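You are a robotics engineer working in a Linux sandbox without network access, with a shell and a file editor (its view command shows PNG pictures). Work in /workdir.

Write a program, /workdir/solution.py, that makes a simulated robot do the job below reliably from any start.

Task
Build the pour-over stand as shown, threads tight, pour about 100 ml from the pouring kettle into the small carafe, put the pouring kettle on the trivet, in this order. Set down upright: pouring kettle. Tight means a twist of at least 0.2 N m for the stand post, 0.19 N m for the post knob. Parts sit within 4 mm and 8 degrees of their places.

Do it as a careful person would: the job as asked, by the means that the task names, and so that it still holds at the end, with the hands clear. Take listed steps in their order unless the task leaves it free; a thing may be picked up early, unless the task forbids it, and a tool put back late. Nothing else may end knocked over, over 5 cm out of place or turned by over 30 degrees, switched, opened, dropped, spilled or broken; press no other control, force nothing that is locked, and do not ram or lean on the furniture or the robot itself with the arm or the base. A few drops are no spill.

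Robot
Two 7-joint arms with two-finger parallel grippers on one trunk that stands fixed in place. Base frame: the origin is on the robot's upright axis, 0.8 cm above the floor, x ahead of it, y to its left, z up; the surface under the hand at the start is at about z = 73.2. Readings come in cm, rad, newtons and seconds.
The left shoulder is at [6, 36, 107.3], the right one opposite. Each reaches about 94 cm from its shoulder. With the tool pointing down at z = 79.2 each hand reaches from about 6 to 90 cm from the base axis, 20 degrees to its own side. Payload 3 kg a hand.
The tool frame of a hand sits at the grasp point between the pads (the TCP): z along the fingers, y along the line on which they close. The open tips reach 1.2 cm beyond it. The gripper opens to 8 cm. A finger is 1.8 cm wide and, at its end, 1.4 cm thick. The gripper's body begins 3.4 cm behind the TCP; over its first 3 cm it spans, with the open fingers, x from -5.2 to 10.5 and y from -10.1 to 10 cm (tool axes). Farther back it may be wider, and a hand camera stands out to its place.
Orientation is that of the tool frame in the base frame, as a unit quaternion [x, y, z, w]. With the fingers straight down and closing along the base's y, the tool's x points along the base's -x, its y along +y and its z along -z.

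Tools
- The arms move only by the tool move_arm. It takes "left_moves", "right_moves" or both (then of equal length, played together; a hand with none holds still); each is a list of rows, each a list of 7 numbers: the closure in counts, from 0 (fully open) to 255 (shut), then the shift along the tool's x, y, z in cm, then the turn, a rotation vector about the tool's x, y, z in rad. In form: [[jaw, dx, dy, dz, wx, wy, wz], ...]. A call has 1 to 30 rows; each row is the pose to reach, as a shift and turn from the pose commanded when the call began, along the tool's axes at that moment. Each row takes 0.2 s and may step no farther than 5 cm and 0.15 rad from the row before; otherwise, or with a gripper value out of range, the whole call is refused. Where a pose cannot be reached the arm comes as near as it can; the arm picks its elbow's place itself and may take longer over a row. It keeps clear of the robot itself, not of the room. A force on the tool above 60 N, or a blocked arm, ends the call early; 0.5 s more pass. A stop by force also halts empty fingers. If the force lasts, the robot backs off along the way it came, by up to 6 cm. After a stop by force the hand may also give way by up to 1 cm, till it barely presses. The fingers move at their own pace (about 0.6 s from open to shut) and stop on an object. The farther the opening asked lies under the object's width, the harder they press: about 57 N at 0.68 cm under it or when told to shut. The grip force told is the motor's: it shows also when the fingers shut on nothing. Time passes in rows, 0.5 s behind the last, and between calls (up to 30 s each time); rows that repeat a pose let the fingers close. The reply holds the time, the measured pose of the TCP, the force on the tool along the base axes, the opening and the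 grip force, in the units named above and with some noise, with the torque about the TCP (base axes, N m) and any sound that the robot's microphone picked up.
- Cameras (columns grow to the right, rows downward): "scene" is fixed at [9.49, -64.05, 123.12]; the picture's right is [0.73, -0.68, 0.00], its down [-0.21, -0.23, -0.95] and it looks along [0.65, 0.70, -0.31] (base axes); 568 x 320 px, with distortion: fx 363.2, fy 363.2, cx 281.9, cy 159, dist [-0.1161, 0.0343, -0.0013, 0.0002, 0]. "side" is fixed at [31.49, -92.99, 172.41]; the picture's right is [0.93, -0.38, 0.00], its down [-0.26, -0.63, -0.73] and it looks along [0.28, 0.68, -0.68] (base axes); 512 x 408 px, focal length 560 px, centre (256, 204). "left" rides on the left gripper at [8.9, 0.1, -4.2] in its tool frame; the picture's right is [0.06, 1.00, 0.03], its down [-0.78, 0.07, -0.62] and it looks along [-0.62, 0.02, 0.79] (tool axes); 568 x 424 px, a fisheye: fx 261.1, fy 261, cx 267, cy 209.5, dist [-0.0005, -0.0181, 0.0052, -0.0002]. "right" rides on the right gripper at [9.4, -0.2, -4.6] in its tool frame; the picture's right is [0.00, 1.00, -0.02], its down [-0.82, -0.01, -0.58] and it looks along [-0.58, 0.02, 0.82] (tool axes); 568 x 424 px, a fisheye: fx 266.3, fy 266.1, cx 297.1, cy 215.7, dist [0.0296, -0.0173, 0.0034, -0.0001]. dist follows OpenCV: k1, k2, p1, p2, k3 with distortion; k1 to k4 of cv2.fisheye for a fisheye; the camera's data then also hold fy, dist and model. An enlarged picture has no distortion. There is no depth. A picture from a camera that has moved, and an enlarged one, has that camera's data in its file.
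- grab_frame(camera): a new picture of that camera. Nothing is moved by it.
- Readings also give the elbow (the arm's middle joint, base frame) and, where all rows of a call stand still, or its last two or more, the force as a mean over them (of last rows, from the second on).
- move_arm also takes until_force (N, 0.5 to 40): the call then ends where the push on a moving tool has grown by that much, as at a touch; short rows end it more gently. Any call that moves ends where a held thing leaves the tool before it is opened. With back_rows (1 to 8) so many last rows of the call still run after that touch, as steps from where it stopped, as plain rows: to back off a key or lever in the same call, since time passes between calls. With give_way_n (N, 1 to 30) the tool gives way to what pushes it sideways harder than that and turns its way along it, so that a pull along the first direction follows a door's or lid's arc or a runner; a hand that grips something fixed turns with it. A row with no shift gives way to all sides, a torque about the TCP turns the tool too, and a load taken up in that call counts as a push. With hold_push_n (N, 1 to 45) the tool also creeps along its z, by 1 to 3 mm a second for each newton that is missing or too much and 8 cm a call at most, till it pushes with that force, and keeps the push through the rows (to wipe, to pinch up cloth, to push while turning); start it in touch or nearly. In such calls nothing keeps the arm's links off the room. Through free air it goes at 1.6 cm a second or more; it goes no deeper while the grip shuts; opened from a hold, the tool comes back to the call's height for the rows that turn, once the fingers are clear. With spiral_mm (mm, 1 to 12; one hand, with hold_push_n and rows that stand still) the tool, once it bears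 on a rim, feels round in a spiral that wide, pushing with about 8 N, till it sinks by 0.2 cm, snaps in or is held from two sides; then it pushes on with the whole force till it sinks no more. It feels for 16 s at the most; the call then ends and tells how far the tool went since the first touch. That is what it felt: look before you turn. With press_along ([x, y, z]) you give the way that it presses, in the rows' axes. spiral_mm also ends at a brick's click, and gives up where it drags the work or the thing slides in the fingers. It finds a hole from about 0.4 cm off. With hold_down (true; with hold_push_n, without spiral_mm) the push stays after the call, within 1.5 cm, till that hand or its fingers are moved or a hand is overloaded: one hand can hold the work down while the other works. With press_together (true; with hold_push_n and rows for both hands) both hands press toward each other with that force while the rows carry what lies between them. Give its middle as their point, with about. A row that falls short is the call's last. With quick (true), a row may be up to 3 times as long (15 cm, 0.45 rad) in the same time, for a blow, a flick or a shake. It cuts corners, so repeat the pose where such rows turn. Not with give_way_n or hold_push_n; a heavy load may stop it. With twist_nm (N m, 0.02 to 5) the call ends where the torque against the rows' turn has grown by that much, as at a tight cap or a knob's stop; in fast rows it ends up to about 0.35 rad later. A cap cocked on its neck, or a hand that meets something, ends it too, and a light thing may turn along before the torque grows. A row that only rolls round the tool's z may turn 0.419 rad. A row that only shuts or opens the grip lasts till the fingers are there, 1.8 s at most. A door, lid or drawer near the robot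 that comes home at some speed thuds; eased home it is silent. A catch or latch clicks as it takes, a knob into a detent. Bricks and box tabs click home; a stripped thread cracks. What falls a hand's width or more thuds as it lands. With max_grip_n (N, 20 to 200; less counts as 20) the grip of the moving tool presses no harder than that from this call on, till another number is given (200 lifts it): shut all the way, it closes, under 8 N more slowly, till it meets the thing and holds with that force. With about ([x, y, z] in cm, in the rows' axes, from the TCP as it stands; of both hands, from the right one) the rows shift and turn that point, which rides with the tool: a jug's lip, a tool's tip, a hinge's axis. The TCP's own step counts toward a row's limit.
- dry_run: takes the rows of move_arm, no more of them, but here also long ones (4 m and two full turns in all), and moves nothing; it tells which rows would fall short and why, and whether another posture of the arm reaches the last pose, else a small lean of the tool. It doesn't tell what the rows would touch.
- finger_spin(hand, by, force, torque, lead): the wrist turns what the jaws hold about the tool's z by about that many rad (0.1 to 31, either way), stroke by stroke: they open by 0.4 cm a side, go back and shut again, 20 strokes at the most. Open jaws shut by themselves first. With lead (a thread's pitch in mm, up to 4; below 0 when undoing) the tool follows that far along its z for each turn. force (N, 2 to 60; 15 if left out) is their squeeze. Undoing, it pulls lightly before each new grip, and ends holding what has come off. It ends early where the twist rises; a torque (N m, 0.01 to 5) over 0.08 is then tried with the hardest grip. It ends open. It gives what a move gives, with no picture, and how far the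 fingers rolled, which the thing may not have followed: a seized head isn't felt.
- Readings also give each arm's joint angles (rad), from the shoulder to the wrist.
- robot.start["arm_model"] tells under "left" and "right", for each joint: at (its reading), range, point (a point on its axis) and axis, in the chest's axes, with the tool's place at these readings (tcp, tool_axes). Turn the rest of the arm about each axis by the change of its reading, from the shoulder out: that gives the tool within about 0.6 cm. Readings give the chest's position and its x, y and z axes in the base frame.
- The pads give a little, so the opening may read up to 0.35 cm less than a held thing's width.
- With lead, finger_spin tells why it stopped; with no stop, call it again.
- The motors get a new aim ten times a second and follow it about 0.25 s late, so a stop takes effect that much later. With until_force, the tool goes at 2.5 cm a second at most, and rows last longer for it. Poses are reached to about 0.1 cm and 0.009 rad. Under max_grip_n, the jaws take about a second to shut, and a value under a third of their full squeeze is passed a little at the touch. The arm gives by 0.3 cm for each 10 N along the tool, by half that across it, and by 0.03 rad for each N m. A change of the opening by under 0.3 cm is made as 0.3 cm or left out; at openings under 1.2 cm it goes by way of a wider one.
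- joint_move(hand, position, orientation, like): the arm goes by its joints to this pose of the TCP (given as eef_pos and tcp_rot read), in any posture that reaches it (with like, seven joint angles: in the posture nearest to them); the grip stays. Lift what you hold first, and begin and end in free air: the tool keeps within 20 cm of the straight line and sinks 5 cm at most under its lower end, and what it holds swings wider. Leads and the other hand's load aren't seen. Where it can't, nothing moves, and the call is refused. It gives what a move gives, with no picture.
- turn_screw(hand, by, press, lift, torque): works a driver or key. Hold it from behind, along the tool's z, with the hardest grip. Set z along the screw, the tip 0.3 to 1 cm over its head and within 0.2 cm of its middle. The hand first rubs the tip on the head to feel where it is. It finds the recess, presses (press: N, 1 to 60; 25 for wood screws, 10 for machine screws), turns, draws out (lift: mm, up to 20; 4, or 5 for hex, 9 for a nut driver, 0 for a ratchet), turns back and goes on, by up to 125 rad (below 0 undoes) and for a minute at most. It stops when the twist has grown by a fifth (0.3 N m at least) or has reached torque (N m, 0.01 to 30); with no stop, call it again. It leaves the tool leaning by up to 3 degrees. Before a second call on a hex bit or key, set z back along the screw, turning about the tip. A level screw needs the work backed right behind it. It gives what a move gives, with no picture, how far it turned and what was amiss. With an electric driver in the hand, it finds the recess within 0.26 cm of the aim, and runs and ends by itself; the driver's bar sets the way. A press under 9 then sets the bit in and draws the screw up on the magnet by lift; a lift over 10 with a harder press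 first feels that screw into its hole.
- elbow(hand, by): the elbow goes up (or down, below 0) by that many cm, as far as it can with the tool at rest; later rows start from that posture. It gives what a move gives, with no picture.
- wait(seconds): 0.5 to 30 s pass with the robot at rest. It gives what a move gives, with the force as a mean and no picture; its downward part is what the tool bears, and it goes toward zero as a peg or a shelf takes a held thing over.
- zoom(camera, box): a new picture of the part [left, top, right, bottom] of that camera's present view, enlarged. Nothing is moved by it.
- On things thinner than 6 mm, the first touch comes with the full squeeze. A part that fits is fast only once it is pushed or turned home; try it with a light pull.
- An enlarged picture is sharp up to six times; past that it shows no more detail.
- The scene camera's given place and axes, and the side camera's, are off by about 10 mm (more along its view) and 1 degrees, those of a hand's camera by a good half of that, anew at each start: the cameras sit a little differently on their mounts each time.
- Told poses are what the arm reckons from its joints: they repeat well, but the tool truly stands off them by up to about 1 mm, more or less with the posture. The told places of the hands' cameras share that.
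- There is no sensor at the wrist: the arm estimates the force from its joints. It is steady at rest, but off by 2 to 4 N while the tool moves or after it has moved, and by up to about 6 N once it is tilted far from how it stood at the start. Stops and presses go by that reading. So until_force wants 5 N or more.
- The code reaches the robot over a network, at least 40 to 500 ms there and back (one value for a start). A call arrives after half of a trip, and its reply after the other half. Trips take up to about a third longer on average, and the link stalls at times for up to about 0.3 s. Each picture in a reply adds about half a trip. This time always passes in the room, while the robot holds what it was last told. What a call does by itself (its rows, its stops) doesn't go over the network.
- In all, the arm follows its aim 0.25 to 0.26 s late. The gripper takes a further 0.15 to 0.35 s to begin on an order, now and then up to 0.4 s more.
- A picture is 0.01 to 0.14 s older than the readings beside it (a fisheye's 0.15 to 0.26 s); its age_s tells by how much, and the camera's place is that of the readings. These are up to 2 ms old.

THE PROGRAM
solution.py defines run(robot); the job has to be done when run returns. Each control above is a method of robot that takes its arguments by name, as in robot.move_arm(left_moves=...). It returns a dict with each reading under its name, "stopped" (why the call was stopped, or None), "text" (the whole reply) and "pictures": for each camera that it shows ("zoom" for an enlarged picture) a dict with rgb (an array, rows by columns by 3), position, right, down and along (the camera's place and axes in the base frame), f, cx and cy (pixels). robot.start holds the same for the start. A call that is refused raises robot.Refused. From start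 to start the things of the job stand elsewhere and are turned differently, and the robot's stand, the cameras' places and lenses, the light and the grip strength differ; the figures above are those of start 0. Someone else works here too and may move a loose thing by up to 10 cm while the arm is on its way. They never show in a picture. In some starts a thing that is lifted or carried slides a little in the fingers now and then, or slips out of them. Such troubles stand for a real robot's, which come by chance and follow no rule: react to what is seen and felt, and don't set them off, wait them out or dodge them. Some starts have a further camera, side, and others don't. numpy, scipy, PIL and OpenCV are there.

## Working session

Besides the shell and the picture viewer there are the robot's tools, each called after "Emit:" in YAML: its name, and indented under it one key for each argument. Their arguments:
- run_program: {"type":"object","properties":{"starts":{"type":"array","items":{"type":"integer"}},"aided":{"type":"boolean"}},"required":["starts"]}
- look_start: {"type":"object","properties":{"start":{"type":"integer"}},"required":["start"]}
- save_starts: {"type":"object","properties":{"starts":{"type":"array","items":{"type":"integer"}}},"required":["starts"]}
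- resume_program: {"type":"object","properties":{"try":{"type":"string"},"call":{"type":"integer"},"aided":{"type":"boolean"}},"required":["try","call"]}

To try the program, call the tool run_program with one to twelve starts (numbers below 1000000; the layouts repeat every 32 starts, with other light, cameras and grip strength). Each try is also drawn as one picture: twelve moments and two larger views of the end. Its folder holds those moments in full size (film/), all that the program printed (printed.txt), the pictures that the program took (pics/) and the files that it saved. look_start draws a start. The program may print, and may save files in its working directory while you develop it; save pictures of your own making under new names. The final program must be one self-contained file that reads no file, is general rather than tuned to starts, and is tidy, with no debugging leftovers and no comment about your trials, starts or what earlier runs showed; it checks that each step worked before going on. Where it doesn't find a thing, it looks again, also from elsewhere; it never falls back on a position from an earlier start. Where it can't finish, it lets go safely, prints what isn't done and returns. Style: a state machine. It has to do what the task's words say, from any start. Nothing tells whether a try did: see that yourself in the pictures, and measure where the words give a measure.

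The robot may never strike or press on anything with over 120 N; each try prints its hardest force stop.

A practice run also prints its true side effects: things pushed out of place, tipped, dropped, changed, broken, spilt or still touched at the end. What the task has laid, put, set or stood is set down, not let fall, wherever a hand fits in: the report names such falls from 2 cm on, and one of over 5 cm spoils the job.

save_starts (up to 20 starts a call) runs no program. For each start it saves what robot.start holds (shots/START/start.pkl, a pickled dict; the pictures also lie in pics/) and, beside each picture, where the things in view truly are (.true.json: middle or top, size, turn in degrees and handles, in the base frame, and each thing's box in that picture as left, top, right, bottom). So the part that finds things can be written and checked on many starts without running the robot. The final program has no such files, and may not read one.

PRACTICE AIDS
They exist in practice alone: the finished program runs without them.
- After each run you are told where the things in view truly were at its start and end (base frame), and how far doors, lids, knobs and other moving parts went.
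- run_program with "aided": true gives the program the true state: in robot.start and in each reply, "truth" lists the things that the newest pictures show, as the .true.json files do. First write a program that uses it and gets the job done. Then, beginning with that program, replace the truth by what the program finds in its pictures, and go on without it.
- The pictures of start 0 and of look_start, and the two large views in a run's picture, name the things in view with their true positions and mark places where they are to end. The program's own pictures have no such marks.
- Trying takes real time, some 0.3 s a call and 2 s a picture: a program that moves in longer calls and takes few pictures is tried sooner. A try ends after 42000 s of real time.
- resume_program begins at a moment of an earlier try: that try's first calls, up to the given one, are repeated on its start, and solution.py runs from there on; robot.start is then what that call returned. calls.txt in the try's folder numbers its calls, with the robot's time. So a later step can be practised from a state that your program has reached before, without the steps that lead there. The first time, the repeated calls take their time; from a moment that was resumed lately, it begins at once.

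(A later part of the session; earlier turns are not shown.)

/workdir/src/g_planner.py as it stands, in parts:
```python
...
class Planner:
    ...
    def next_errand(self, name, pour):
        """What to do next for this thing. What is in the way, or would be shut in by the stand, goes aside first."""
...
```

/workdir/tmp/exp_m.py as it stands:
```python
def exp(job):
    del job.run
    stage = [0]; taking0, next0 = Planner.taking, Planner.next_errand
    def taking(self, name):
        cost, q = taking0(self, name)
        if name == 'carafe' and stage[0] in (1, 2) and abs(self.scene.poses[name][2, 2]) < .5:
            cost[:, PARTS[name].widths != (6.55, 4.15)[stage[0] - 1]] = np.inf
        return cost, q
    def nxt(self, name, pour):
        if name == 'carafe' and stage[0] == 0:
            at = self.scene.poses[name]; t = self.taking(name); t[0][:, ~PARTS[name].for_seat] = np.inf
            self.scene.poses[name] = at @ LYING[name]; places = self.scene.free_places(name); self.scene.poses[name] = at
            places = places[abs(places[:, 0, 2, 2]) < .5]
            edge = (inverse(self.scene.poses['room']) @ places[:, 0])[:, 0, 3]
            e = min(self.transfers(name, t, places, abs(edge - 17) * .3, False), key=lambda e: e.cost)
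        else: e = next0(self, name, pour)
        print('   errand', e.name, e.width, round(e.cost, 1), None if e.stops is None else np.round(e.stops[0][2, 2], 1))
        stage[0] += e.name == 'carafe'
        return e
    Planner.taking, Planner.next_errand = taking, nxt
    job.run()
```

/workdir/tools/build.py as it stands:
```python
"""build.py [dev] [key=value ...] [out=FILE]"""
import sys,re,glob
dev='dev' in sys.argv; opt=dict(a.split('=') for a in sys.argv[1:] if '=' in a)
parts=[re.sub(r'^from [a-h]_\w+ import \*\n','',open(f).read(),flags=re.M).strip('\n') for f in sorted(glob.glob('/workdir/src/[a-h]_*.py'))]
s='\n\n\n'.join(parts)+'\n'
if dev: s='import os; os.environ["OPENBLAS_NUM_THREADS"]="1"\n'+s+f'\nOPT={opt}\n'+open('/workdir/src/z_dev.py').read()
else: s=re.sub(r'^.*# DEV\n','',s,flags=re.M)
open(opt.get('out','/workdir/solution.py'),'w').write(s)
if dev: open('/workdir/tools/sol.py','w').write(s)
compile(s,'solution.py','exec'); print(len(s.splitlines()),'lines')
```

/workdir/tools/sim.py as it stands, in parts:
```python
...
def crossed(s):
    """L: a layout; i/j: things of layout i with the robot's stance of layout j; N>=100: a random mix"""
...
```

```bash
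cd /workdir/tools; python rl.py 098:418 20,21,22,23,25,28,47,48,50 3 0.8; cd ..; sed -n 186,288p src/f_scene.py; cat tools/f2.py
```

```text
                names.append(name)
        return names

    def on_table(self, name, sweep, covers):
        """Poses in which the swept pictures may show the thing resting on the table."""
        shape, pictures, turns = self.shapes[name], sweep.pictures, np.arange(60) * np.pi / 30
        starts = sweep.find(shape, np.eye(4), turns if name in ("base", "kettle", "brass arm") else np.zeros(1), 6)
        if name in LYING:
            lying = [self.refit(name, at, pictures, covers) for at in sweep.find(shape, LYING[name], turns, 8)]
            lying.sort(key=lambda at: self.likeness(name, at, pictures, covers) or 0)
            offsets = np.mgrid[-0.7:0.8:0.7, -0.9:1:0.3, -4:4.1:0.5].reshape(3, -1).T
            for at in lying[-2:]:
                turned = at @ pose(shape.middle) @ turn(x=np.linspace(-0.15, 0.15, 9)) @ pose(-shape.middle)
                starts += [at, *likeliest(shape, turned, offsets @ at[:3, :3].T, pictures, 3)]
        return [self.refit(name, at, pictures, covers) for at in starts]

    def propped(self, name, sweep, covers, but):
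        """Poses in which the swept pictures may show the thing lying wholly or partly on another, flat one."""
        shape, found = self.shapes[name], []
        for rest, height in product([np.eye(4)] + [LYING.get(name)] * (name in LYING), (TRIVET_TOP, BASE_TOP)):
            turns = 1 if PARTS[name].round and rest[2, 2] > 0.9 else 48
            for start in sweep.find(shape, shift(z=height) @ rest, np.arange(turns) * np.pi / 24, 3):
                middle = pose(apply(start, shape.middle))
                leaning = middle @ turn(*np.mgrid[-0.3:0.31:0.15, -0.3:0.31:0.15].reshape(2, -1)) @ inverse(middle)
                offsets = np.mgrid[-0.6:0.7:0.3, -0.6:0.7:0.3, -0.6:0.7:0.3].reshape(3, -1).T
                found += [fit(shape, at, sweep.pictures, (1, 1, 1, 0.1, 0.1, 0.1), covers, reaches=(0.4, 0.2, 0.12))
                          for at in [start, *likeliest(shape, leaning @ start, offsets, sweep.pictures, 2)]]
        return [at for at in found if self.clearance(apply(at, shape.hull)[None], 0, but)[0] < 0.4
                and apply(at, shape.hull)[:, 2].min() > self.table - 0.3
                and not self.overlaps(name, shift(z=0.7) @ at, but)]

    def near_seat(self, name, pictures, covers):
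        """Poses in which the pictures may show the thing at its seat, or stuck on the way there."""
        shape, part = self.shapes[name], PARTS[name]
        starts = [*shift(z=[0, part.thread + part.entry]) @ self.seat(name)]
        if name == "brass arm":
            swing, droop = np.mgrid[-3.1:3.1:0.06, 0.04:0.3:0.1].reshape(2, -1)
            heights = np.outer(np.arange(0, 3, 0.4), UP)
            starts += [*likeliest(shape, starts[0] @ turn(z=swing) @ turn(y=droop), heights, pictures, 5)]
        return [fit(shape, at, pictures, (0.5, 0.5, 0.5, 0.1, 0.1, 0.2 * (not part.round)), covers) for at in starts]

    def search(self, names, pictures, middle, span, least=1.15):
        """Looks for the things within the span of a point and at their seats. Gives those that it doesn't find."""
        for picture in pictures:
            picture.gauge(apply(self.poses["room"], TABLE_SPOTS))
        sweep, missing = Sweep(pictures, middle - span, middle + span, self.table), list(names)
        for name in names:
            covers = self.solids(*(other for other in missing if other != "base" or name == "base"))
            found = [at for at in self.on_table(name, sweep, covers) if not self.overlaps(name, at, missing)]
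            if name in PARTS and PARTS[name].parent in self.built:
                found += self.near_seat(name, pictures, covers)
            merit = [self.likeness(name, at, pictures, covers) or 0 for at in found]
            if name in PARTS and name in self.poses and max(merit, default=0) < 1.3:
                for at in self.propped(name, sweep, covers, missing):
                    found.append(at)
                    merit.append((self.likeness(name, at, pictures, covers) or 0) - 0.08)
            dev("search", name=name, merit=sorted(merit)[:-4:-1])  # DEV
            if max(merit, default=0) >= least:
                self.move(name, found[np.argmax(merit)])
                missing.remove(name)
                hull = apply(self.poses[name], self.shapes[name].hull)
                self.clutter = self.clutter[norm(self.clutter[:, None, :2] - hull[:, :2]).min(1) > 1.5]
        return missing

    def roughly(self, name, poses, pictures, least):
        """The best fit from among the poses, to pictures that need not yet agree with each other."""
        shape, merit, reaches = self.shapes[name], [], (1.8, 0.9, 0.5, 0.3)
        poses = [fit(shape, at, pictures, (3, 3, 1, 0, 0, 0.15), reaches=reaches) for at in poses]
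        for at in poses:
            seen = [picture.shows(apply(at, shape.hull)).mean() for picture in pictures]
            own = [fit(shape, at, [picture], (1, 1, 1, 0.01, 0.01, 0.01), reaches=reaches) for picture in pictures]
            likeness = [self.likeness(name, its, [picture], ()) or 0 for its, picture in zip(own, pictures)]
            merit.append(np.dot(seen, likeness) / max(sum(seen), 1))
        dev("room", name=name, merit=merit)  # DEV
        if max(merit) < least:
            raise Trouble(f"the {name} was not found")
        return poses[np.argmax(merit)]

    def find_room(self, pictures, least):
        """Finds the table's corner anywhere ahead of the robot, the base on the table and the leaflet behind it."""

        def swept(name, area, yaws):
            for picture in pictures:
                picture.gauge(area)
            sweep = Sweep(pictures, area.min(0) - 15, area.max(0) + 15, ROUGH_TABLE, 0.8, 1.1)
            return sweep.find(self.shapes[name], np.eye(4), yaws, 8)

        room = self.roughly("room", swept("room", AHEAD, np.arange(-1.4, 1.4, 0.035)), pictures, least + 0.2)
        bases = swept("base", apply(room, TABLE_SPOTS), np.arange(48) * np.pi / 24)
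        base = self.roughly("base", bases, pictures, least)
        behind, aside, yaw = np.mgrid[6:32, -20:21, -0.6:0.61:0.05].reshape(3, -1)
        tries = pose(place(base), room[:3, :3]) @ shift(behind, aside) @ turn(z=yaw)
        points, tangents, _ = (v[::3] for v in self.shapes["leaflet"].edges)
        points, tangents = apply(tries, points), apply(pose(rotation=tries[:, :3, :3]), tangents)
        score = sum((picture.edginess(points, tangents, 1.1) * picture.shows(points)).sum(1) for picture in pictures)
        leaflet = self.roughly("leaflet", tries[np.argsort(-score)[:4]], pictures, least)
        self.poses = {"base": base, "room": room, "leaflet": leaflet}

    def refit_room(self, pictures):
        for name in ("room", "leaflet"):
            self.poses[name][2, 3] = self.poses["base"][2, 3]
            self.poses[name] = fit(self.shapes[name], self.poses[name], pictures, (1, 1, 0, 0, 0, 0.03),
                                   reaches=(2, 1, 0.5))
"""f2.py RUN:start ...: replays every search of these runs offline with the present code"""
from rl import *
import sol
from multiprocessing import Pool
def one(run):
    out=[]; truth={}; T={}; S=[]; pic=-1; snap=None
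    for r in records(rundir(run)):
        if r[0]=='pic': pic=r[3]
        if r[0]=='call': truth={**truth,**{t['name']:t for t in r[3].get('truth') or [] if 'centre' in t}}; T.setdefault(pic,truth)
        if r[0]=='snap' and r[2]['state']=='SEARCH' and r[2]['job']['lost']: S.append((r[2],pic+1,[]))
        if r[0]=='pic' and r[2]['state']=='SEARCH': S[-1][2].append(pic)
    P={p.idx:p for p in pics(run,{i for s in S for i in s[2]})}; job=job_at(run,state='SURVEY') if S else None
    for snap,first,idx in S[:4]:
        for look in range(1,len(idx)):
            restore(job,pickle.loads(pickle.dumps(snap))); sc=job.scene; name=job.lost[0]; M={}
            sol.dev=lambda tag,**k: M.update(k)
            target=apply(sc.poses[name],sc.shapes[name].middle) if name in sc.poses and look<4 else place(sc.poses['base'])+sc.poses['room'][:3,1]*18
            t=time.time(); miss=sc.search([name],[P[i] for i in idx[:look+1]][-3:],target,20+5*look,1.19-.04*look); tr=T[idx[look]].get(TN[name])
            line=f'{run} p{idx[look]} {name} look {look} {np.round(M["merit"],2)} {time.time()-t:.0f}s'
            if not miss and tr: line+=f' err {apply(sc.poses[name],sc.shapes[name].middle)-tr["centre"]} tilt {np.degrees(np.arccos(min(sc.poses[name][2,2],1))):.0f}/{tr["tilt"]}'
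            out.append(line)
            if not miss: break
    return out
with Pool(2) as Q:
    for o in Q.imap(one,sys.argv[1:]): print('\n'.join(o))
```

View /workdir/tmp/a.png

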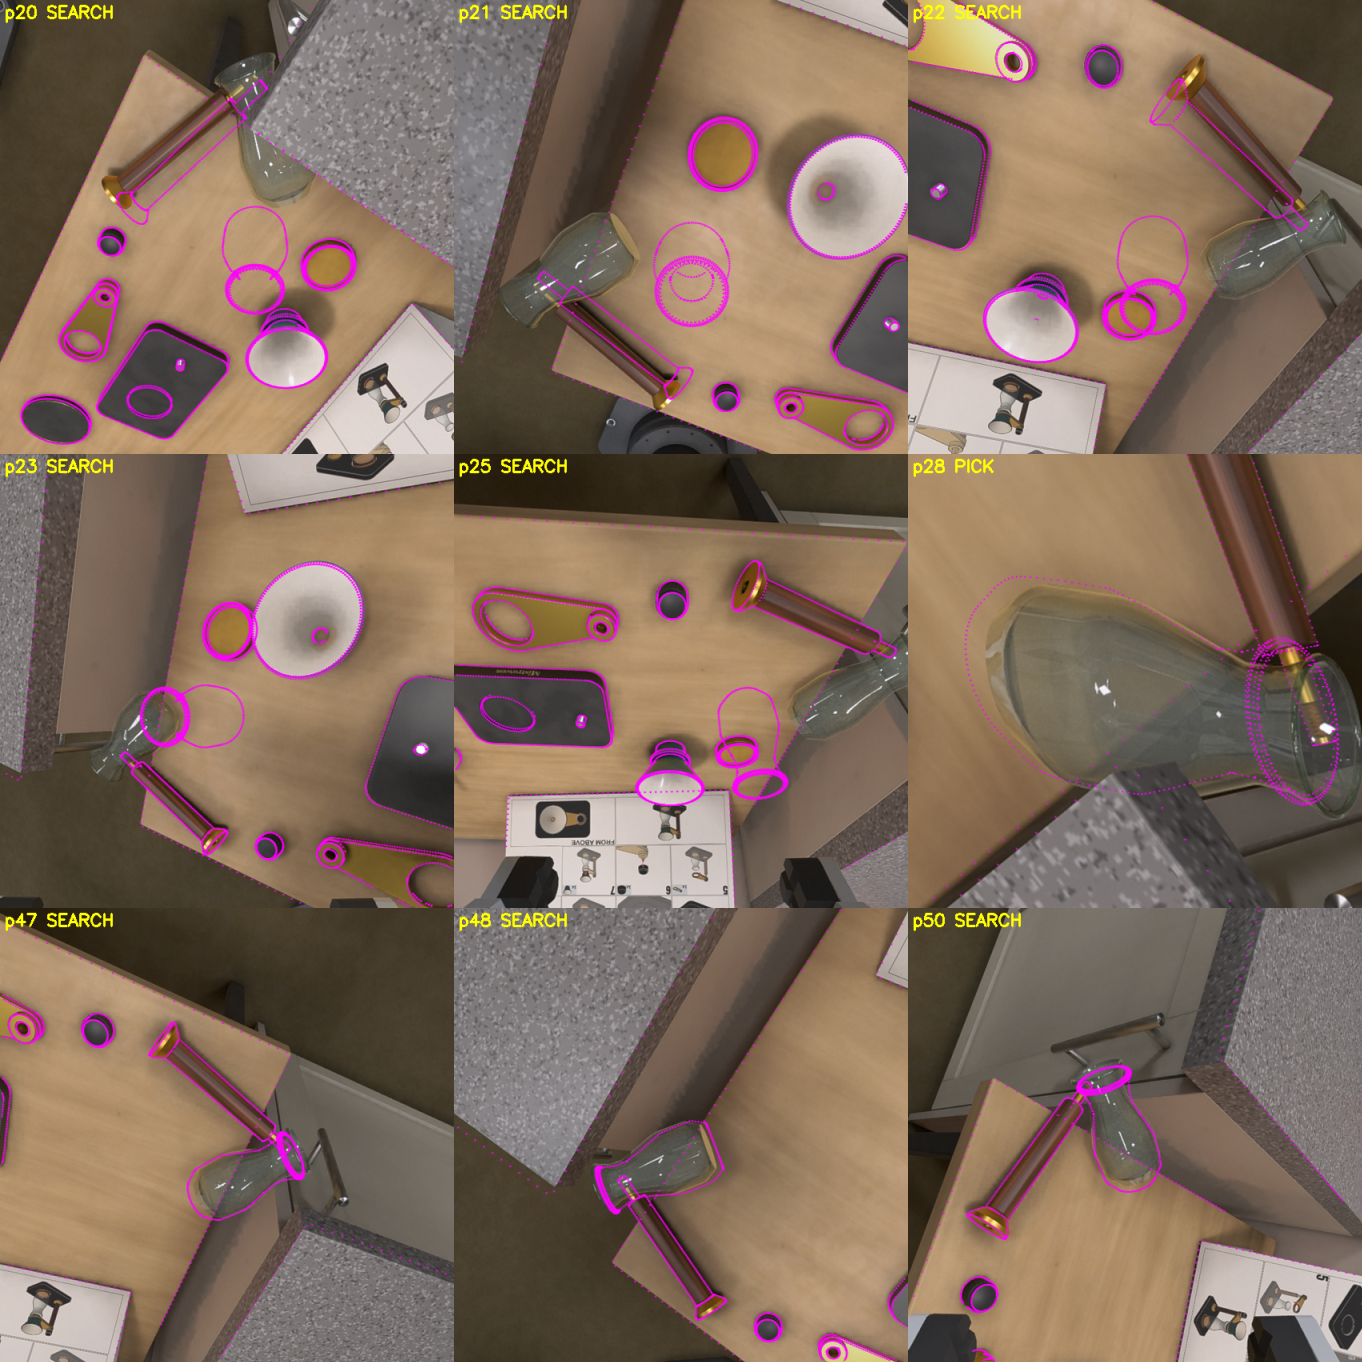

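```bash
cd /workdir; cp tmp/x.txt tmp/x_old.txt; cd tools; timeout 575 python sim.py > ../tmp/x.txt; wc -l ../tmp/x.txt; grep -E "TROUBLE|CRASH|\[" ../tmp/x.txt | cut -c1-300; grep -E "cara:[LR]_?v" ../tmp/x.txt | cut -c1-120;  grep -E "cara:[LR]_?v" ../tmp/x_old.txt | cut -c1-120
```

```text
32 ../tmp/x.txt
2 cara:Rv(16)14.4 drip:Lv(5)9.2 cork:L2.1 cara:R1.6 post:Lv(14)19.9 post:Rv(19)8.3 post:R1.6 bras:R2.0 knob:R2.2 stop5.0cp: cannot stat 'tmp/x.txt': No such file or directory
grep: ../tmp/x_old.txt: No such file or directory
```

```bash
cd /workdir; cut -c1-200 tmp/x.txt; cd tools; python - <<'E'
from sim import *
j=crossed('2'); e=j.planner.next_errand('cork pad',False); print(e.name,e.width,e.cost,np.round(e.grasp,2))
E
```

```text
0 cork:R2.5 cara:L2.0 post:Rv(16)8.2 post:L1.6 bras:L1.7 knob:L2.1 stop2.3@105/3/0 drip:L1.7 kett:R3.2 view1.9 | swing 135 cpu 26
1 cork:L2.3 cara:L2.3 post:Lv(15)8.4 post:L1.7 bras:L1.8 knob:L2.1 stop2.4@105/3/0 drip:L1.7 kett:R3.2 view1.3 | swing 135 cpu 24
2 cara:Rv(16)14.4 drip:Lv(5)9.2 cork:L2.1 cara:R1.6 post:Lv(14)19.9 post:Rv(19)8.3 post:R1.6 bras:R2.0 knob:R2.2 stop5.0@120/3/87 drip:R1.7 kett:R3.8 view1.1 | swing 184 cpu 74
3 drip:Lv(7)9.9 cork:L2.8 cara:L1.6 post:L_2.1 bras:L1.6 knob:L2.1 stop2.7@135/27/0 drip:L1.7 kett:L3.9 view0.9 | swing 118 cpu 27
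4 base:Lv(20)0.0 cork:R2.4 cara:L2.1 drip:Lv(6)10.4 post:Lv(19)9.3 post:L1.8 bras:L1.9 knob:L2.6 stop2.9@135/27/-0 drip:L1.7 kett:R3.2 view1.0 | swing 149 cpu 35
5 cork:L2.2 cara:L2.1 drip:Lv(20)10.1 post:Lv(4)12.0 post:L1.7 bras:L1.7 knob:L2.1 stop3.0@135/27/0 drip:L2.1 kett:R3.3 view1.1 | swing 160 cpu 33
6 cork:R2.1 cara:L2.4 post:Lv(13)15.8 post:Lv(18)8.5 post:L1.7 bras:L1.7 knob:L4.2 stop3.2@135/27/0 drip:L1.7 kett:R7.4 view1.0 | swing 136 cpu 31
7 cork:L2.0 cara:L1.6 drip:Lv(9)11.4 post:Lv(22)9.5 post:L1.6 bras:R3.4 knob:Lv(25)11.8 knob:L2.1 stop2.7@135/27/0 drip:R1.7 kett:R3.8 view1.1 | swing 152 cpu 32
8 cork:R2.1 cara:R1.6 post:Rv(4)11.9 post:R1.7 bras:R1.6 knob:R2.1 stop4.5@105/3/-15 drip:R2.1 kett:R3.3 view0.9 | swing 121 cpu 27
9 cork:R2.1 cara:R1.9 post:Rv(12)8.6 post:R1.7 bras:R1.6 knob:R2.1 stop5.0@105/3/-30 drip:R1.9 kett:R6.3 view1.1 | swing 119 cpu 28
10 cork:L1.8 cara:L1.5 post:Lv(8)11.3 post:L1.6 bras:L1.7 knob:L2.1 stop2.7@135/27/0 drip:L1.8 kett:R3.2 view1.2 | swing 108 cpu 25
11 knob:Lv(20)8.6 cork:L2.4 cara:L1.9 post:Lv(7)17.4 post:Lv(6)9.7 post:L1.6 bras:L1.7 knob:L2.7 stop2.7@135/27/0 drip:L1.8 kett:R3.2 view1.3 | swing 163 cpu 34
12 cork:L3.4 cara:R1.7 post:Lv(12)14.1 post:L1.7 bras:L1.6 drip:Lv(8)8.9 knob:Lv(25)8.6 knob:L2.1 stop3.3@135/27/-0 drip:L1.7 kett:R3.6 view1.2 | swing 177 cpu 35
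13 cork:L3.0 cara:L2.1 post:Lv(19)8.5 post:L1.7 bras:L1.7 drip:Lv(6)11.4 knob:Lv(20)10.6 knob:L2.3 stop2.9@135/27/0 drip:L1.7 kett:Rv(23)8.9 kett:R3.3 view1.1 | swing 168 cpu 39
14 cork:R1.7 cara:L2.1 post:Lv(15)13.5 post:L1.9 bras:L2.0 knob:L2.5 stop3.9@105/3/0 drip:L1.7 kett:R3.7 view1.0 | swing 112 cpu 22
15 cork:L2.4 cara:L3.1 post:Lv(18)12.7 post:L1.7 bras:L1.7 knob:L2.2 stop3.3@105/3/-0 drip:L1.7 kett:R3.2 view1.1 | swing 130 cpu 22
16 base:Rv(20)0.0 cork:R2.0 cara:L2.5 post:Lv(10)10.5 post:R2.4 bras:R2.0 knob:Lv(8)9.0 knob:R2.5 stop5.6@68/3/-30 drip:L1.7 kett:R5.1 view1.0 | swing 160 cpu 31
17 cork:L1.9 cara:L1.6 post:Lv(16)8.2 post:L1.7 bras:L1.6 knob:L2.2 stop2.7@135/27/0 drip:L1.7 kett:Lv(19)8.5 kett:L3.3 view1.0 | swing 117 cpu 26
18 cork:L2.5 cara:L1.6 post:Lv(16)8.5 post:L1.6 bras:L2.7 knob:L2.1 stop2.7@135/27/0 drip:L1.7 kett:R3.9 view1.1 | swing 114 cpu 25
19 cork:L2.0 cara:L1.6 post:Lv(9)9.9 post:L1.7 bras:L1.7 knob:Lv(16)9.4 knob:L2.2 stop3.1@120/27/-26 drip:L1.7 kett:R4.2 view1.1 | swing 148 cpu 29
20 cork:R3.5 cara:R2.0 post:Lv(19)8.3 post:R1.8 bras:R3.3 knob:R2.1 stop9.8@60/3/-30 drip:R1.7 kett:R3.1 view2.3 | swing 144 cpu 35
21 cork:R1.8 cara:L3.1 post:Rv(25)9.2 post:R1.7 bras:R1.9 knob:Lv(7)9.9 knob:R2.4 stop5.0@105/3/-60 drip:R1.7 kett:R3.2 view1.1 | swing 145 cpu 35
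22 cork:R1.9 cara:R1.6 post:L_v(7)9.1 post:R1.6 bras:R1.6 knob:R2.4 stop6.1@90/3/-30 drip:R1.7 kett:R4.6 view1.4 | swing 127 cpu 26
23 cork:L2.4 cara:L1.9 post:Lv(10)10.8 post:L1.7 bras:L1.9 knob:L2.8 stop2.7@135/27/0 drip:R1.7 kett:L3.6 view1.0 | swing 129 cpu 28
24 cork:R1.8 cara:R2.2 post:Lv(23)18.8 post:Lv(16)10.4 post:L1.7 bras:L1.7 knob:L3.1 stop2.6@120/27/-13 drip:R1.7 kett:R4.2 view2.6 | swing 132 cpu 55
25 base:Rv(20)0.0 cork:R2.9 post:Rv(16)6.4 cara:L3.6 post:R1.8 bras:R2.3 knob:Lv(6)9.2 knob:R2.4 stop5.0@105/3/-60 drip:L1.7 kett:R4.8 view1.2 | swing 136 cpu 29
26 base:Rv(18)0.0 cork:L1.9 cara:L3.2 post:Rv(17)8.0 post:R1.9 bras:R1.9 knob:R2.4 stop4.7@120/15/-29 drip:L1.8 kett:Rv(17)8.6 kett:R3.4 view1.0 | swing 155 cpu 31
27 cork:L3.1 cara:L1.9 post:Lv(21)8.6 post:L1.6 bras:L1.6 knob:L2.1 stop2.9@135/27/0 drip:L1.7 kett:R3.7 view1.3 | swing 104 cpu 24
28 cork:L1.8 cara:L1.6 post:Lv(7)17.2 post:Rv(6)9.7 post:L1.6 bras:L2.1 knob:L2.1 stop2.7@135/27/0 drip:L1.8 kett:R3.7 view1.2 | swing 147 cpu 33
29 cork:R2.3 cara:L2.3 post:Lv(4)11.9 post:R1.7 bras:R2.0 knob:R2.2 stop5.0@120/15/-57 drip:L1.8 kett:R3.3 view1.1 | swing 136 cpu 24
30 cork:L2.0 cara:L1.6 post:Lv(18)9.4 post:L1.7 bras:L1.6 knob:L2.2 stop2.8@135/27/0 drip:L1.7 kett:R3.4 view1.1 | swing 129 cpu 23
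31 cork:R1.8 cara:L2.1 post:Lv(7)9.6 post:L1.8 bras:L1.8 drip:Lv(8)11.2 knob:Lv(5)12.1 knob:L2.4 stop3.8@135/27/0 drip:L1.7 kett:R4.0 view1.1 | swing 164 cpu 33
carafe 5.28 14.390178368891798 [[ 0.75 -0.5  -0.43  0.09]
 [-0.43 -0.87  0.25 -0.05]
 [-0.5   0.   -0.87 12.12]
 [ 0.    0.    0.    1.  ]]
```

```bash
cd /workdir; python tools/build.py; python tools/lint.py; grep -n "DEV\|dev(" solution.py; awk 'length>120' solution.py | wc -l; cp solution.py tmp/final_099.py; cp -r src tmp/src_099; python -c "import solution"
```

```text
2262 lines
2262 lines
unused: ['_', '__post_init__', 'aim', 'check', 'let_go', 'park', 'pick', 'plan', 'screw', 'survey', 'swivel']
  local likeliest {'score'}
  local contour {'eye'}
  local patches {'eye'}
lines >120: 0 >130: 0 max 120
dev words: []
0
```

Emit:
run_program:
  starts: [420,421,422,423,424,425,426,427,428,429]

```text
start 420: the program ran to its end; ended at 954 s after 577 calls; force stops 0; side effects: none; picture: runs/099_start420/film.png
truly, at the start (base frame, cm): cork pad middle [67.6, 12.4, 75.4], turned -108.0 degrees; small carafe middle [70.7, 28.1, 80.9], turned 95.0 degrees; brass arm middle [62.8, -1.1, 75.7], turned -106.0 degrees; cone dripper middle [84.6, 13.7, 78.3], turned -122.0 degrees; stand post middle [75.2, 14.8, 76.1], turned -38.0 degrees; post knob middle [82.7, 25.7, 75.7], turned -4.0 degrees; pouring kettle middle [72.4, -28.9, 79.8], turned -35.0 degrees; trivet top [62.1, -15.0, 75.4], turned -178.0 degrees; trivet middle [62.1, -15.0, 75.1], turned -88.0 degrees
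truly, at the end (base frame, cm): cork pad middle [76.2, -4.7, 76.8], turned 143.0 degrees; small carafe middle [76.2, -4.7, 83.4], turned 16.0 degrees; brass arm middle [76.5, -0.8, 92.2], turned -94.0 degrees; cone dripper middle [76.2, -4.6, 93.6], turned -112.0 degrees; stand post middle [76.9, 4.6, 85.5], turned -124.0 degrees; post knob middle [76.9, 4.6, 94.2], turned -61.0 degrees; pouring kettle middle [61.5, -14.7, 80.6], turned -15.0 degrees; trivet top [62.1, -15.0, 75.4], turned -178.0 degrees
truly, parts that move: sample box inner wall turns from 90 (shut) to 0 (open) degrees: -0 at the start, -0 to -0 on the way, -0 at the end; sample box wall top turns from 90 (shut) to 0 (open) degrees: -0 at the start, -0 to -0 on the way, -0 at the end; sample box left front ear turns from 90 (shut) to 0 (open) degrees: -0 at the start, -0 to -0 on the way, -0 at the end; sample box front wall turns from 90 (shut) to 0 (open) degrees: -0 at the start, -0 to -0 on the way, -0 at the end; sample box right front ear turns from 90 (shut) to 0 (open) degrees: -0 at the start, -0 to -0 on the way, -0 at the end; sample box right side turns from 90 (shut) to 0 (open) degrees: -0 at the start, -0 to -0 on the way, -0 at the end; sample box left side turns from 90 (shut) to 0 (open) degrees: -0 at the start, -0 to -0 on the way, -0 at the end
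All done; the carafe holds about 100 ml.

start 421: the program ran to its end; ended at 1124 s after 659 calls; force stops 0; side effects: none; picture: runs/099_start421/film.png
truly, at the start (base frame, cm): cork pad middle [59.7, 18.9, 74.9], turned -106.0 degrees; small carafe middle [61.8, 36.4, 80.3], turned -125.0 degrees; brass arm middle [56.7, 7.5, 75.2], turned -70.0 degrees; cone dripper middle [70.3, 22.7, 77.8], turned 102.0 degrees; stand post middle [84.3, 22.5, 75.6], turned 54.0 degrees; post knob middle [59.0, 26.8, 75.1], turned 11.0 degrees; pouring kettle middle [65.4, -24.3, 79.3], turned 9.0 degrees; trivet top [60.0, -9.5, 74.9], turned 167.0 degrees
truly, at the end (base frame, cm): cork pad middle [72.4, 1.7, 76.3], turned -140.0 degrees; small carafe middle [72.4, 1.8, 82.8], turned 141.0 degrees; brass arm middle [71.7, 5.6, 91.7], turned -79.0 degrees; cone dripper middle [72.4, 1.7, 93.1], turned -22.0 degrees; stand post middle [70.6, 10.9, 85.0], turned 157.0 degrees; post knob middle [70.6, 10.9, 93.7], turned -54.0 degrees; pouring kettle middle [59.4, -9.7, 80.1], turned 1.0 degrees; trivet top [60.0, -9.5, 74.9], turned 167.0 degrees
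truly, parts that move: sample box inner wall turns from 90 (shut) to 0 (open) degrees: -0 at the start, -0 to -0 on the way, -0 at the end; sample box wall top turns from 90 (shut) to 0 (open) degrees: -0 at the start, -0 to -0 on the way, -0 at the end; sample box front wall turns from 90 (shut) to 0 (open) degrees: -0 at the start, -0 to -0 on the way, -0 at the end; sample box left front ear turns from 90 (shut) to 0 (open) degrees: -0 at the start, -0 to -0 on the way, -0 at the end; sample box right front ear turns from 90 (shut) to 0 (open) degrees: -0 at the start, -0 to -0 on the way, -0 at the end; sample box right side turns from 90 (shut) to 0 (open) degrees: -0 at the start, -0 to -0 on the way, -0 at the end; sample box left side turns from 90 (shut) to 0 (open) degrees: -0 at the start, -0 to -0 on the way, -0 at the end
Trouble in CHECK: the brass arm is not in its place
Trouble in PICK: the knob is not where it was
All done; the carafe holds about 101 ml.

start 422: the program ran to its end; ended at 1054 s after 592 calls; force stops 0; side effects: none; picture: runs/099_start422/film.png
truly, at the start (base frame, cm): cork pad middle [63.3, 16.2, 74.2], turned 178.0 degrees; small carafe middle [84.6, 28.1, 79.6], turned 121.0 degrees; brass arm middle [63.9, 2.7, 74.5], turned -95.0 degrees; cone dripper middle [85.0, 15.5, 77.0], turned -131.0 degrees; stand post middle [73.3, 28.0, 74.9], turned 27.0 degrees; post knob middle [70.3, 12.2, 74.4], turned 2.0 degrees; pouring kettle middle [76.1, -29.2, 78.6], turned -6.0 degrees; trivet top [63.6, -15.4, 74.2], turned -170.0 degrees; trivet middle [63.6, -15.4, 73.9], turned -80.0 degrees
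truly, at the end (base frame, cm): cork pad middle [76.2, -3.8, 75.6], turned 159.0 degrees; small carafe middle [76.1, -3.8, 82.1], turned 44.0 degrees; brass arm middle [76.2, 0.0, 91.0], turned -89.0 degrees; cone dripper middle [76.3, -3.8, 92.3], turned -160.0 degrees; stand post middle [76.1, 5.4, 84.2], turned 180.0 degrees; post knob middle [76.1, 5.4, 92.9], turned 57.0 degrees; pouring kettle middle [63.1, -15.2, 79.4], turned -17.0 degrees; trivet top [63.6, -15.4, 74.2], turned -170.0 degrees
truly, parts that move: sample box inner wall turns from 90 (shut) to 0 (open) degrees: -0 at the start, -0 to -0 on the way, -0 at the end; sample box wall top turns from 90 (shut) to 0 (open) degrees: -0 at the start, -0 to -0 on the way, -0 at the end; sample box front wall turns from 90 (shut) to 0 (open) degrees: -0 at the start, -0 to -0 on the way, -0 at the end; sample box left front ear turns from 90 (shut) to 0 (open) degrees: -0 at the start, -0 to -0 on the way, -0 at the end; sample box right front ear turns from 90 (shut) to 0 (open) degrees: -0 at the start, -0 to -0 on the way, -0 at the end; sample box left side turns from 90 (shut) to 0 (open) degrees: -0 at the start, -0 to -0 on the way, -0 at the end
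Trouble in LIFT: the post has left the fingers
Trouble in LIFT: the post has left the fingers
All done; the carafe holds about 103 ml.

start 423: the program ran to its end; ended at 1080 s after 612 calls; force stops 0; side effects: none; picture: runs/099_start423/film.png
truly, at the start (base frame, cm): cork pad middle [52.7, 18.4, 75.3], turned -60.0 degrees; small carafe middle [59.6, 27.1, 80.8], turned 109.0 degrees; brass arm middle [57.6, 5.7, 75.6], turned -65.0 degrees; cone dripper middle [72.7, 29.4, 78.2], turned -89.0 degrees; stand post middle [69.4, 37.0, 76.0], turned -149.0 degrees; post knob middle [67.1, 18.3, 75.6], turned 158.0 degrees; pouring kettle middle [69.1, -24.8, 79.8], turned 7.0 degrees; trivet top [63.6, -10.5, 75.4], turned -167.0 degrees; trivet middle [63.6, -10.5, 75.0], turned -77.0 degrees
truly, at the end (base frame, cm): cork pad middle [73.1, 2.7, 76.7], turned -109.0 degrees; small carafe middle [73.1, 2.7, 83.3], turned 95.0 degrees; brass arm middle [71.2, 6.1, 92.2], turned -60.0 degrees; cone dripper middle [73.1, 2.6, 93.5], turned -118.0 degrees; stand post middle [68.5, 10.7, 85.4], turned -113.0 degrees; post knob middle [68.5, 10.7, 94.1], turned 176.0 degrees; pouring kettle middle [62.9, -10.6, 80.6], turned 0.0 degrees; trivet top [63.6, -10.5, 75.4], turned -167.0 degrees
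truly, parts that move: sample box inner wall turns from 90 (shut) to 0 (open) degrees: -0 at the start, -0 to -0 on the way, -0 at the end; sample box wall top turns from 90 (shut) to 0 (open) degrees: -0 at the start, -0 to -0 on the way, -0 at the end; sample box front wall turns from 90 (shut) to 0 (open) degrees: -0 at the start, -0 to -0 on the way, -0 at the end; sample box left front ear turns from 90 (shut) to 0 (open) degrees: -0 at the start, -0 to -0 on the way, -0 at the end; sample box right front ear turns from 90 (shut) to 0 (open) degrees: -0 at the start, -0 to -0 on the way, -0 at the end; sample box left side turns from 90 (shut) to 0 (open) degrees: -0 at the start, -0 to -0 on the way, -0 at the end; sample box right side turns from 90 (shut) to 0 (open) degrees: -0 at the start, -0 to -0 on the way, -0 at the end
All done; the carafe holds about 100 ml.

start 424: the program ran to its end; ended at 1011 s after 540 calls; force stops 0; side effects: none; picture: runs/099_start424/film.png
truly, at the start (base frame, cm): cork pad middle [63.4, -7.0, 74.0], turned -89.0 degrees; small carafe middle [67.0, 5.2, 79.5], turned -16.0 degrees; brass arm middle [58.6, -17.2, 74.3], turned -96.0 degrees; cone dripper middle [85.3, -9.9, 76.9], turned -164.0 degrees; stand post middle [72.2, -9.5, 74.7], turned 28.0 degrees; post knob middle [61.5, 1.0, 74.3], turned -115.0 degrees; pouring kettle middle [58.5, -51.6, 78.4], turned 9.0 degrees; trivet top [56.0, -34.2, 74.0], turned 147.0 degrees; trivet middle [56.0, -34.2, 73.7], turned -123.0 degrees
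truly, at the end (base frame, cm): cork pad middle [71.1, -28.0, 75.4], turned -94.0 degrees; small carafe middle [71.1, -27.9, 82.0], turned -24.0 degrees; brass arm middle [73.4, -24.8, 90.8], turned -129.0 degrees; cone dripper middle [70.9, -27.8, 92.2], turned 146.0 degrees; stand post middle [76.7, -20.6, 84.1], turned 113.0 degrees; post knob middle [76.7, -20.6, 92.8], turned -162.0 degrees; pouring kettle middle [55.5, -33.9, 79.2], turned -16.0 degrees; trivet top [56.0, -34.2, 74.0], turned 147.0 degrees
truly, parts that move: sample box inner wall turns from 90 (shut) to 0 (open) degrees: -0 at the start, -0 to -0 on the way, -0 at the end; sample box wall top turns from 90 (shut) to 0 (open) degrees: -0 at the start, -0 to -0 on the way, -0 at the end; sample box left front ear turns from 90 (shut) to 0 (open) degrees: -0 at the start, -0 to -0 on the way, -0 at the end; sample box front wall turns from 90 (shut) to 0 (open) degrees: -0 at the start, -0 to -0 on the way, -0 at the end; sample box right front ear turns from 90 (shut) to 0 (open) degrees: -0 at the start, -0 to -0 on the way, -0 at the end; sample box left side turns from 90 (shut) to 0 (open) degrees: -0 at the start, -0 to -0 on the way, -0 at the end
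All done; the carafe holds about 100 ml.

start 425: the program ran to its end; ended at 1009 s after 531 calls; force stops 0; side effects: none; picture: runs/099_start425/film.png
truly, at the start (base frame, cm): cork pad middle [60.9, -3.4, 75.6], turned -94.0 degrees; small carafe middle [71.5, 6.7, 81.1], turned 127.0 degrees; brass arm middle [57.9, -15.1, 75.9], turned -98.0 degrees; cone dripper middle [87.2, -0.7, 78.5], turned 92.0 degrees; stand post middle [67.4, -2.2, 76.4], turned -33.0 degrees; post knob middle [59.4, 9.4, 75.9], turned -79.0 degrees; pouring kettle middle [73.1, -45.7, 80.1], turned 112.0 degrees; trivet top [58.0, -33.1, 75.7], turned -178.0 degrees
truly, at the end (base frame, cm): cork pad middle [71.4, -23.9, 77.0], turned -135.0 degrees; small carafe middle [71.4, -23.9, 83.6], turned 100.0 degrees; brass arm middle [73.2, -20.4, 92.4], turned -116.0 degrees; cone dripper middle [71.5, -23.8, 93.8], turned 21.0 degrees; stand post middle [75.6, -15.5, 85.7], turned 96.0 degrees; post knob middle [75.6, -15.6, 94.4], turned -96.0 degrees; pouring kettle middle [58.4, -32.6, 80.9], turned -135.0 degrees; trivet top [58.0, -33.1, 75.7], turned -178.0 degrees
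truly, parts that move: sample box inner wall turns from 90 (shut) to 0 (open) degrees: -0 at the start, -0 to -0 on the way, -0 at the end; sample box wall top turns from 90 (shut) to 0 (open) degrees: -0 at the start, -0 to -0 on the way, -0 at the end; sample box left front ear turns from 90 (shut) to 0 (open) degrees: -0 at the start, -0 to -0 on the way, -0 at the end; sample box front wall turns from 90 (shut) to 0 (open) degrees: -0 at the start, -0 to -0 on the way, -0 at the end; sample box right front ear turns from 90 (shut) to 0 (open) degrees: -0 at the start, -0 to -0 on the way, -0 at the end; sample box right side turns from 90 (shut) to 0 (open) degrees: -0 at the start, -0 to -0 on the way, -0 at the end
All done; the carafe holds about 99 ml.

start 426: the program ran to its end; ended at 838 s after 542 calls; force stops 0; side effects: none; picture: runs/099_start426/film.png
truly, at the start (base frame, cm): cork pad middle [54.7, 26.9, 74.7], turned -76.0 degrees; small carafe middle [76.6, 37.3, 80.2], turned -38.0 degrees; brass arm middle [58.3, 14.7, 75.0], turned -75.0 degrees; cone dripper middle [71.3, 48.1, 77.6], turned -47.0 degrees; stand post middle [51.6, 42.5, 75.4], turned 131.0 degrees; post knob middle [69.7, 35.9, 75.0], turned -145.0 degrees; pouring kettle middle [72.8, -8.3, 79.1], turned -158.0 degrees; trivet top [64.6, 0.2, 74.8], turned -168.0 degrees; trivet middle [64.6, 0.2, 74.4], turned -78.0 degrees
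truly, at the end (base frame, cm): cork pad middle [74.5, 14.7, 76.1], turned -139.0 degrees; small carafe middle [74.6, 14.6, 82.7], turned -70.0 degrees; brass arm middle [73.7, 18.6, 91.5], turned -77.0 degrees; cone dripper middle [74.6, 14.8, 92.9], turned -154.0 degrees; stand post middle [72.5, 23.8, 84.8], turned -152.0 degrees; post knob middle [72.5, 23.8, 93.5], turned 174.0 degrees; pouring kettle middle [65.1, 0.6, 79.9], turned -135.0 degrees; trivet top [64.6, 0.2, 74.8], turned -168.0 degrees
truly, parts that move: sample box inner wall turns from 90 (shut) to 0 (open) degrees: -0 at the start, -0 to -0 on the way, -0 at the end; sample box wall top turns from 90 (shut) to 0 (open) degrees: -0 at the start, -0 to -0 on the way, -0 at the end; sample box front wall turns from 90 (shut) to 0 (open) degrees: -0 at the start, -0 to -0 on the way, -0 at the end; sample box left front ear turns from 90 (shut) to 0 (open) degrees: -0 at the start, -0 to -0 on the way, -0 at the end; sample box right front ear turns from 90 (shut) to 0 (open) degrees: -0 at the start, -0 to -0 on the way, -0 at the end; sample box right side turns from 90 (shut) to 0 (open) degrees: -0 at the start, -0 to -0 on the way, -0 at the end
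All done; the carafe holds about 103 ml.

start 427: the program ran to its end; ended at 1236 s after 652 calls; force stops 0; side effects: none; picture: runs/099_start427/film.png
truly, at the start (base frame, cm): cork pad middle [61.7, 36.0, 74.9], turned -94.0 degrees; small carafe middle [70.4, 48.7, 80.4], turned 112.0 degrees; brass arm middle [53.3, 37.4, 75.2], turned 113.0 degrees; cone dripper middle [72.5, 34.4, 77.8], turned -75.0 degrees; stand post middle [59.0, 48.2, 75.4], turned -36.0 degrees; post knob middle [82.3, 21.4, 75.1], turned -123.0 degrees; pouring kettle middle [71.3, -10.7, 79.3], turned -168.0 degrees; trivet top [62.1, 1.5, 74.9], turned 171.0 degrees; trivet middle [62.1, 1.5, 74.6], turned -99.0 degrees
truly, at the end (base frame, cm): cork pad middle [71.6, 14.5, 76.3], turned -82.0 degrees; small carafe middle [71.6, 14.5, 82.8], turned 65.0 degrees; brass arm middle [70.7, 18.3, 91.7], turned -78.0 degrees; cone dripper middle [71.5, 14.6, 93.1], turned -152.0 degrees; stand post middle [69.6, 23.6, 85.0], turned 93.0 degrees; post knob middle [69.6, 23.5, 93.7], turned -153.0 degrees; pouring kettle middle [62.6, 2.0, 80.1], turned -135.0 degrees; trivet top [62.1, 1.5, 74.9], turned 171.0 degrees
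truly, parts that move: sample box inner wall turns from 90 (shut) to 0 (open) degrees: -0 at the start, -0 to -0 on the way, -0 at the end; sample box wall top turns from 90 (shut) to 0 (open) degrees: -0 at the start, -0 to -0 on the way, -0 at the end; sample box front wall turns from 90 (shut) to 0 (open) degrees: -0 at the start, -0 to -0 on the way, -0 at the end; sample box left front ear turns from 90 (shut) to 0 (open) degrees: -0 at the start, -0 to -0 on the way, -0 at the end; sample box right front ear turns from 90 (shut) to 0 (open) degrees: -0 at the start, -0 to -0 on the way, -0 at the end; sample box left side turns from 90 (shut) to 0 (open) degrees: -0 at the start, -0 to -0 on the way, -0 at the end; sample box right side turns from 90 (shut) to 0 (open) degrees: -0 at the start, -0 to -0 on the way, -0 at the end; sample box right back ear turns from 90 (shut) to 0 (open) degrees: 0 at the start, 0 to 0 on the way, 0 at the end
All done; the carafe holds about 97 ml.

start 428: the program ran to its end; ended at 1024 s after 626 calls; force stops 0; side effects: none; picture: runs/099_start428/film.png
truly, at the start (base frame, cm): cork pad middle [81.0, 20.3, 74.9], turned -89.0 degrees; small carafe middle [62.2, 14.9, 80.3], turned -69.0 degrees; brass arm middle [58.1, -6.2, 75.2], turned -99.0 degrees; cone dripper middle [73.9, 12.5, 77.7], turned -115.0 degrees; stand post middle [57.0, 26.0, 75.3], turned 89.0 degrees; post knob middle [82.6, 11.6, 75.1], turned 105.0 degrees; pouring kettle middle [75.4, -34.0, 79.3], turned 176.0 degrees; trivet top [58.0, -22.3, 74.9], turned -174.0 degrees
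truly, at the end (base frame, cm): cork pad middle [71.6, -9.3, 76.3], turned -19.0 degrees; small carafe middle [71.6, -9.4, 82.8], turned -83.0 degrees; brass arm middle [71.5, -5.4, 91.7], turned -89.0 degrees; cone dripper middle [71.4, -9.3, 93.0], turned -134.0 degrees; stand post middle [71.4, 0.0, 84.9], turned -173.0 degrees; post knob middle [71.4, 0.0, 93.6], turned -38.0 degrees; pouring kettle middle [58.5, -22.1, 80.1], turned -135.0 degrees; trivet top [58.0, -22.3, 74.9], turned -174.0 degrees
truly, parts that move: sample box inner wall turns from 90 (shut) to 0 (open) degrees: -0 at the start, -0 to -0 on the way, -0 at the end; sample box wall top turns from 90 (shut) to 0 (open) degrees: -0 at the start, -0 to -0 on the way, -0 at the end; sample box front wall turns from 90 (shut) to 0 (open) degrees: -0 at the start, -0 to -0 on the way, -0 at the end; sample box left front ear turns from 90 (shut) to 0 (open) degrees: -0 at the start, -0 to -0 on the way, -0 at the end; sample box left side turns from 90 (shut) to 0 (open) degrees: -0 at the start, -0 to -0 on the way, -0 at the end; sample box right front ear turns from 90 (shut) to 0 (open) degrees: -0 at the start, -0 to -0 on the way, -0 at the end; sample box right side turns from 90 (shut) to 0 (open) degrees: -0 at the start, -0 to -0 on the way, -0 at the end
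All done; the carafe holds about 102 ml.

start 429: the program ran to its end; ended at 1151 s after 641 calls; force stops 0; side effects: none; picture: runs/099_start429/film.png
truly, at the start (base frame, cm): cork pad middle [78.7, 22.1, 75.4], turned -175.0 degrees; small carafe middle [72.4, 31.1, 80.8], turned -115.0 degrees; brass arm middle [62.3, 2.2, 75.7], turned -68.0 degrees; cone dripper middle [88.9, 13.0, 78.2], turned -4.0 degrees; stand post middle [67.9, 23.9, 76.1], turned 113.0 degrees; post knob middle [92.4, 30.9, 75.6], turned 142.0 degrees; pouring kettle middle [83.0, -28.6, 79.8], turned -12.0 degrees; trivet top [65.1, -14.7, 75.4], turned 172.0 degrees; trivet middle [65.1, -14.7, 75.1], turned -98.0 degrees; stand base middle [76.2, 2.8, 76.2], turned -90.0 degrees
truly, at the end (base frame, cm): cork pad middle [76.3, -0.4, 76.8], turned 8.0 degrees; small carafe middle [76.3, -0.4, 83.3], turned 154.0 degrees; brass arm middle [76.2, 3.5, 92.2], turned -91.0 degrees; cone dripper middle [76.2, -0.3, 93.5], turned 175.0 degrees; stand post middle [76.3, 8.9, 85.4], turned -150.0 degrees; post knob middle [76.3, 8.9, 94.1], turned 134.0 degrees; pouring kettle middle [64.4, -14.5, 80.6], turned -15.0 degrees; trivet top [65.1, -14.7, 75.4], turned 172.0 degrees
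truly, parts that move: sample box inner wall turns from 90 (shut) to 0 (open) degrees: -0 at the start, -0 to -0 on the way, -0 at the end; sample box wall top turns from 90 (shut) to 0 (open) degrees: -0 at the start, -0 to -0 on the way, -0 at the end; sample box front wall turns from 90 (shut) to 0 (open) degrees: -0 at the start, -0 to -0 on the way, -0 at the end; sample box right front ear turns from 90 (shut) to 0 (open) degrees: -0 at the start, -0 to -0 on the way, -0 at the end; sample box right side turns from 90 (shut) to 0 (open) degrees: -0 at the start, -0 to -0 on the way, -0 at the end; sample box left front ear turns from 90 (shut) to 0 (open) degrees: -0 at the start, -0 to -0 on the way, -0 at the end; sample box left side turns from 90 (shut) to 0 (open) degrees: -0 at the start, -0 to -0 on the way, -0 at the end
All done; the carafe holds about 97 ml.
```

```bash
cd /workdir; cat tools/last.py; python tools/last.py 099; cmp solution.py tmp/final_099.py && echo same; ls runs/099_start422; ls runs/099_start422/pics | tail -12
```

```text
"""last.py RUN..: number of twists in each multi-twist stroke, from calls.txt"""
import sys,glob,re
for a in sys.argv[1:]:
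  for d in sorted(glob.glob(f'/workdir/runs/{a}_*')):
    C=[l.split() for l in open(d+'/calls.txt') if l[0].isdigit()]; t=[float(c[1]) for c in C]; s=''.join(c[3][0] for c in C)
    out=[]
    for m in re.finditer(r'(?:(?:mz)+m{3,6}?(?=mz)){6,}((?:mz)+)(z*)',s):
        out.append(f"calls {m.start()+1}-{m.end()} "+''.join(str(len(x)//2) for x in re.findall(r'(?:mz)+',m[0]))+('K' if m[2] else 'P'))
    print(d.split('/')[-1],*out)
099_start420 calls 198-279 1111111111241P calls 337-402 1111111114K
099_start421 calls 211-272 1111111141P calls 396-465 11111111114K
099_start422 calls 223-290 11111111114P calls 358-421 1111111114K
099_start423 calls 203-278 111121111141P calls 360-429 11111111114K
099_start424 calls 147-214 11111111141P calls 276-346 11111111114K
099_start425 calls 145-212 11111111141P calls 273-344 11111111114K
099_start426 calls 156-223 11111111141P calls 284-356 11111111114K
099_start427 calls 185-336 1111111111122222222241P calls 398-468 11111111114K
099_start428 calls 167-240 111111111141P calls 354-431 111211111114K
099_start429 calls 161-234 111111111141P calls 355-432 111111111124K
same
calls.txt
film
film.png
pics
printed.txt
solution.py
633_zoom.json
633_zoom.png
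634_right.json
634_right.png
635_left.json
635_left.png
636_zoom.json
636_zoom.png
638_zoom.json
638_zoom.png
642_zoom.json
642_zoom.png
```

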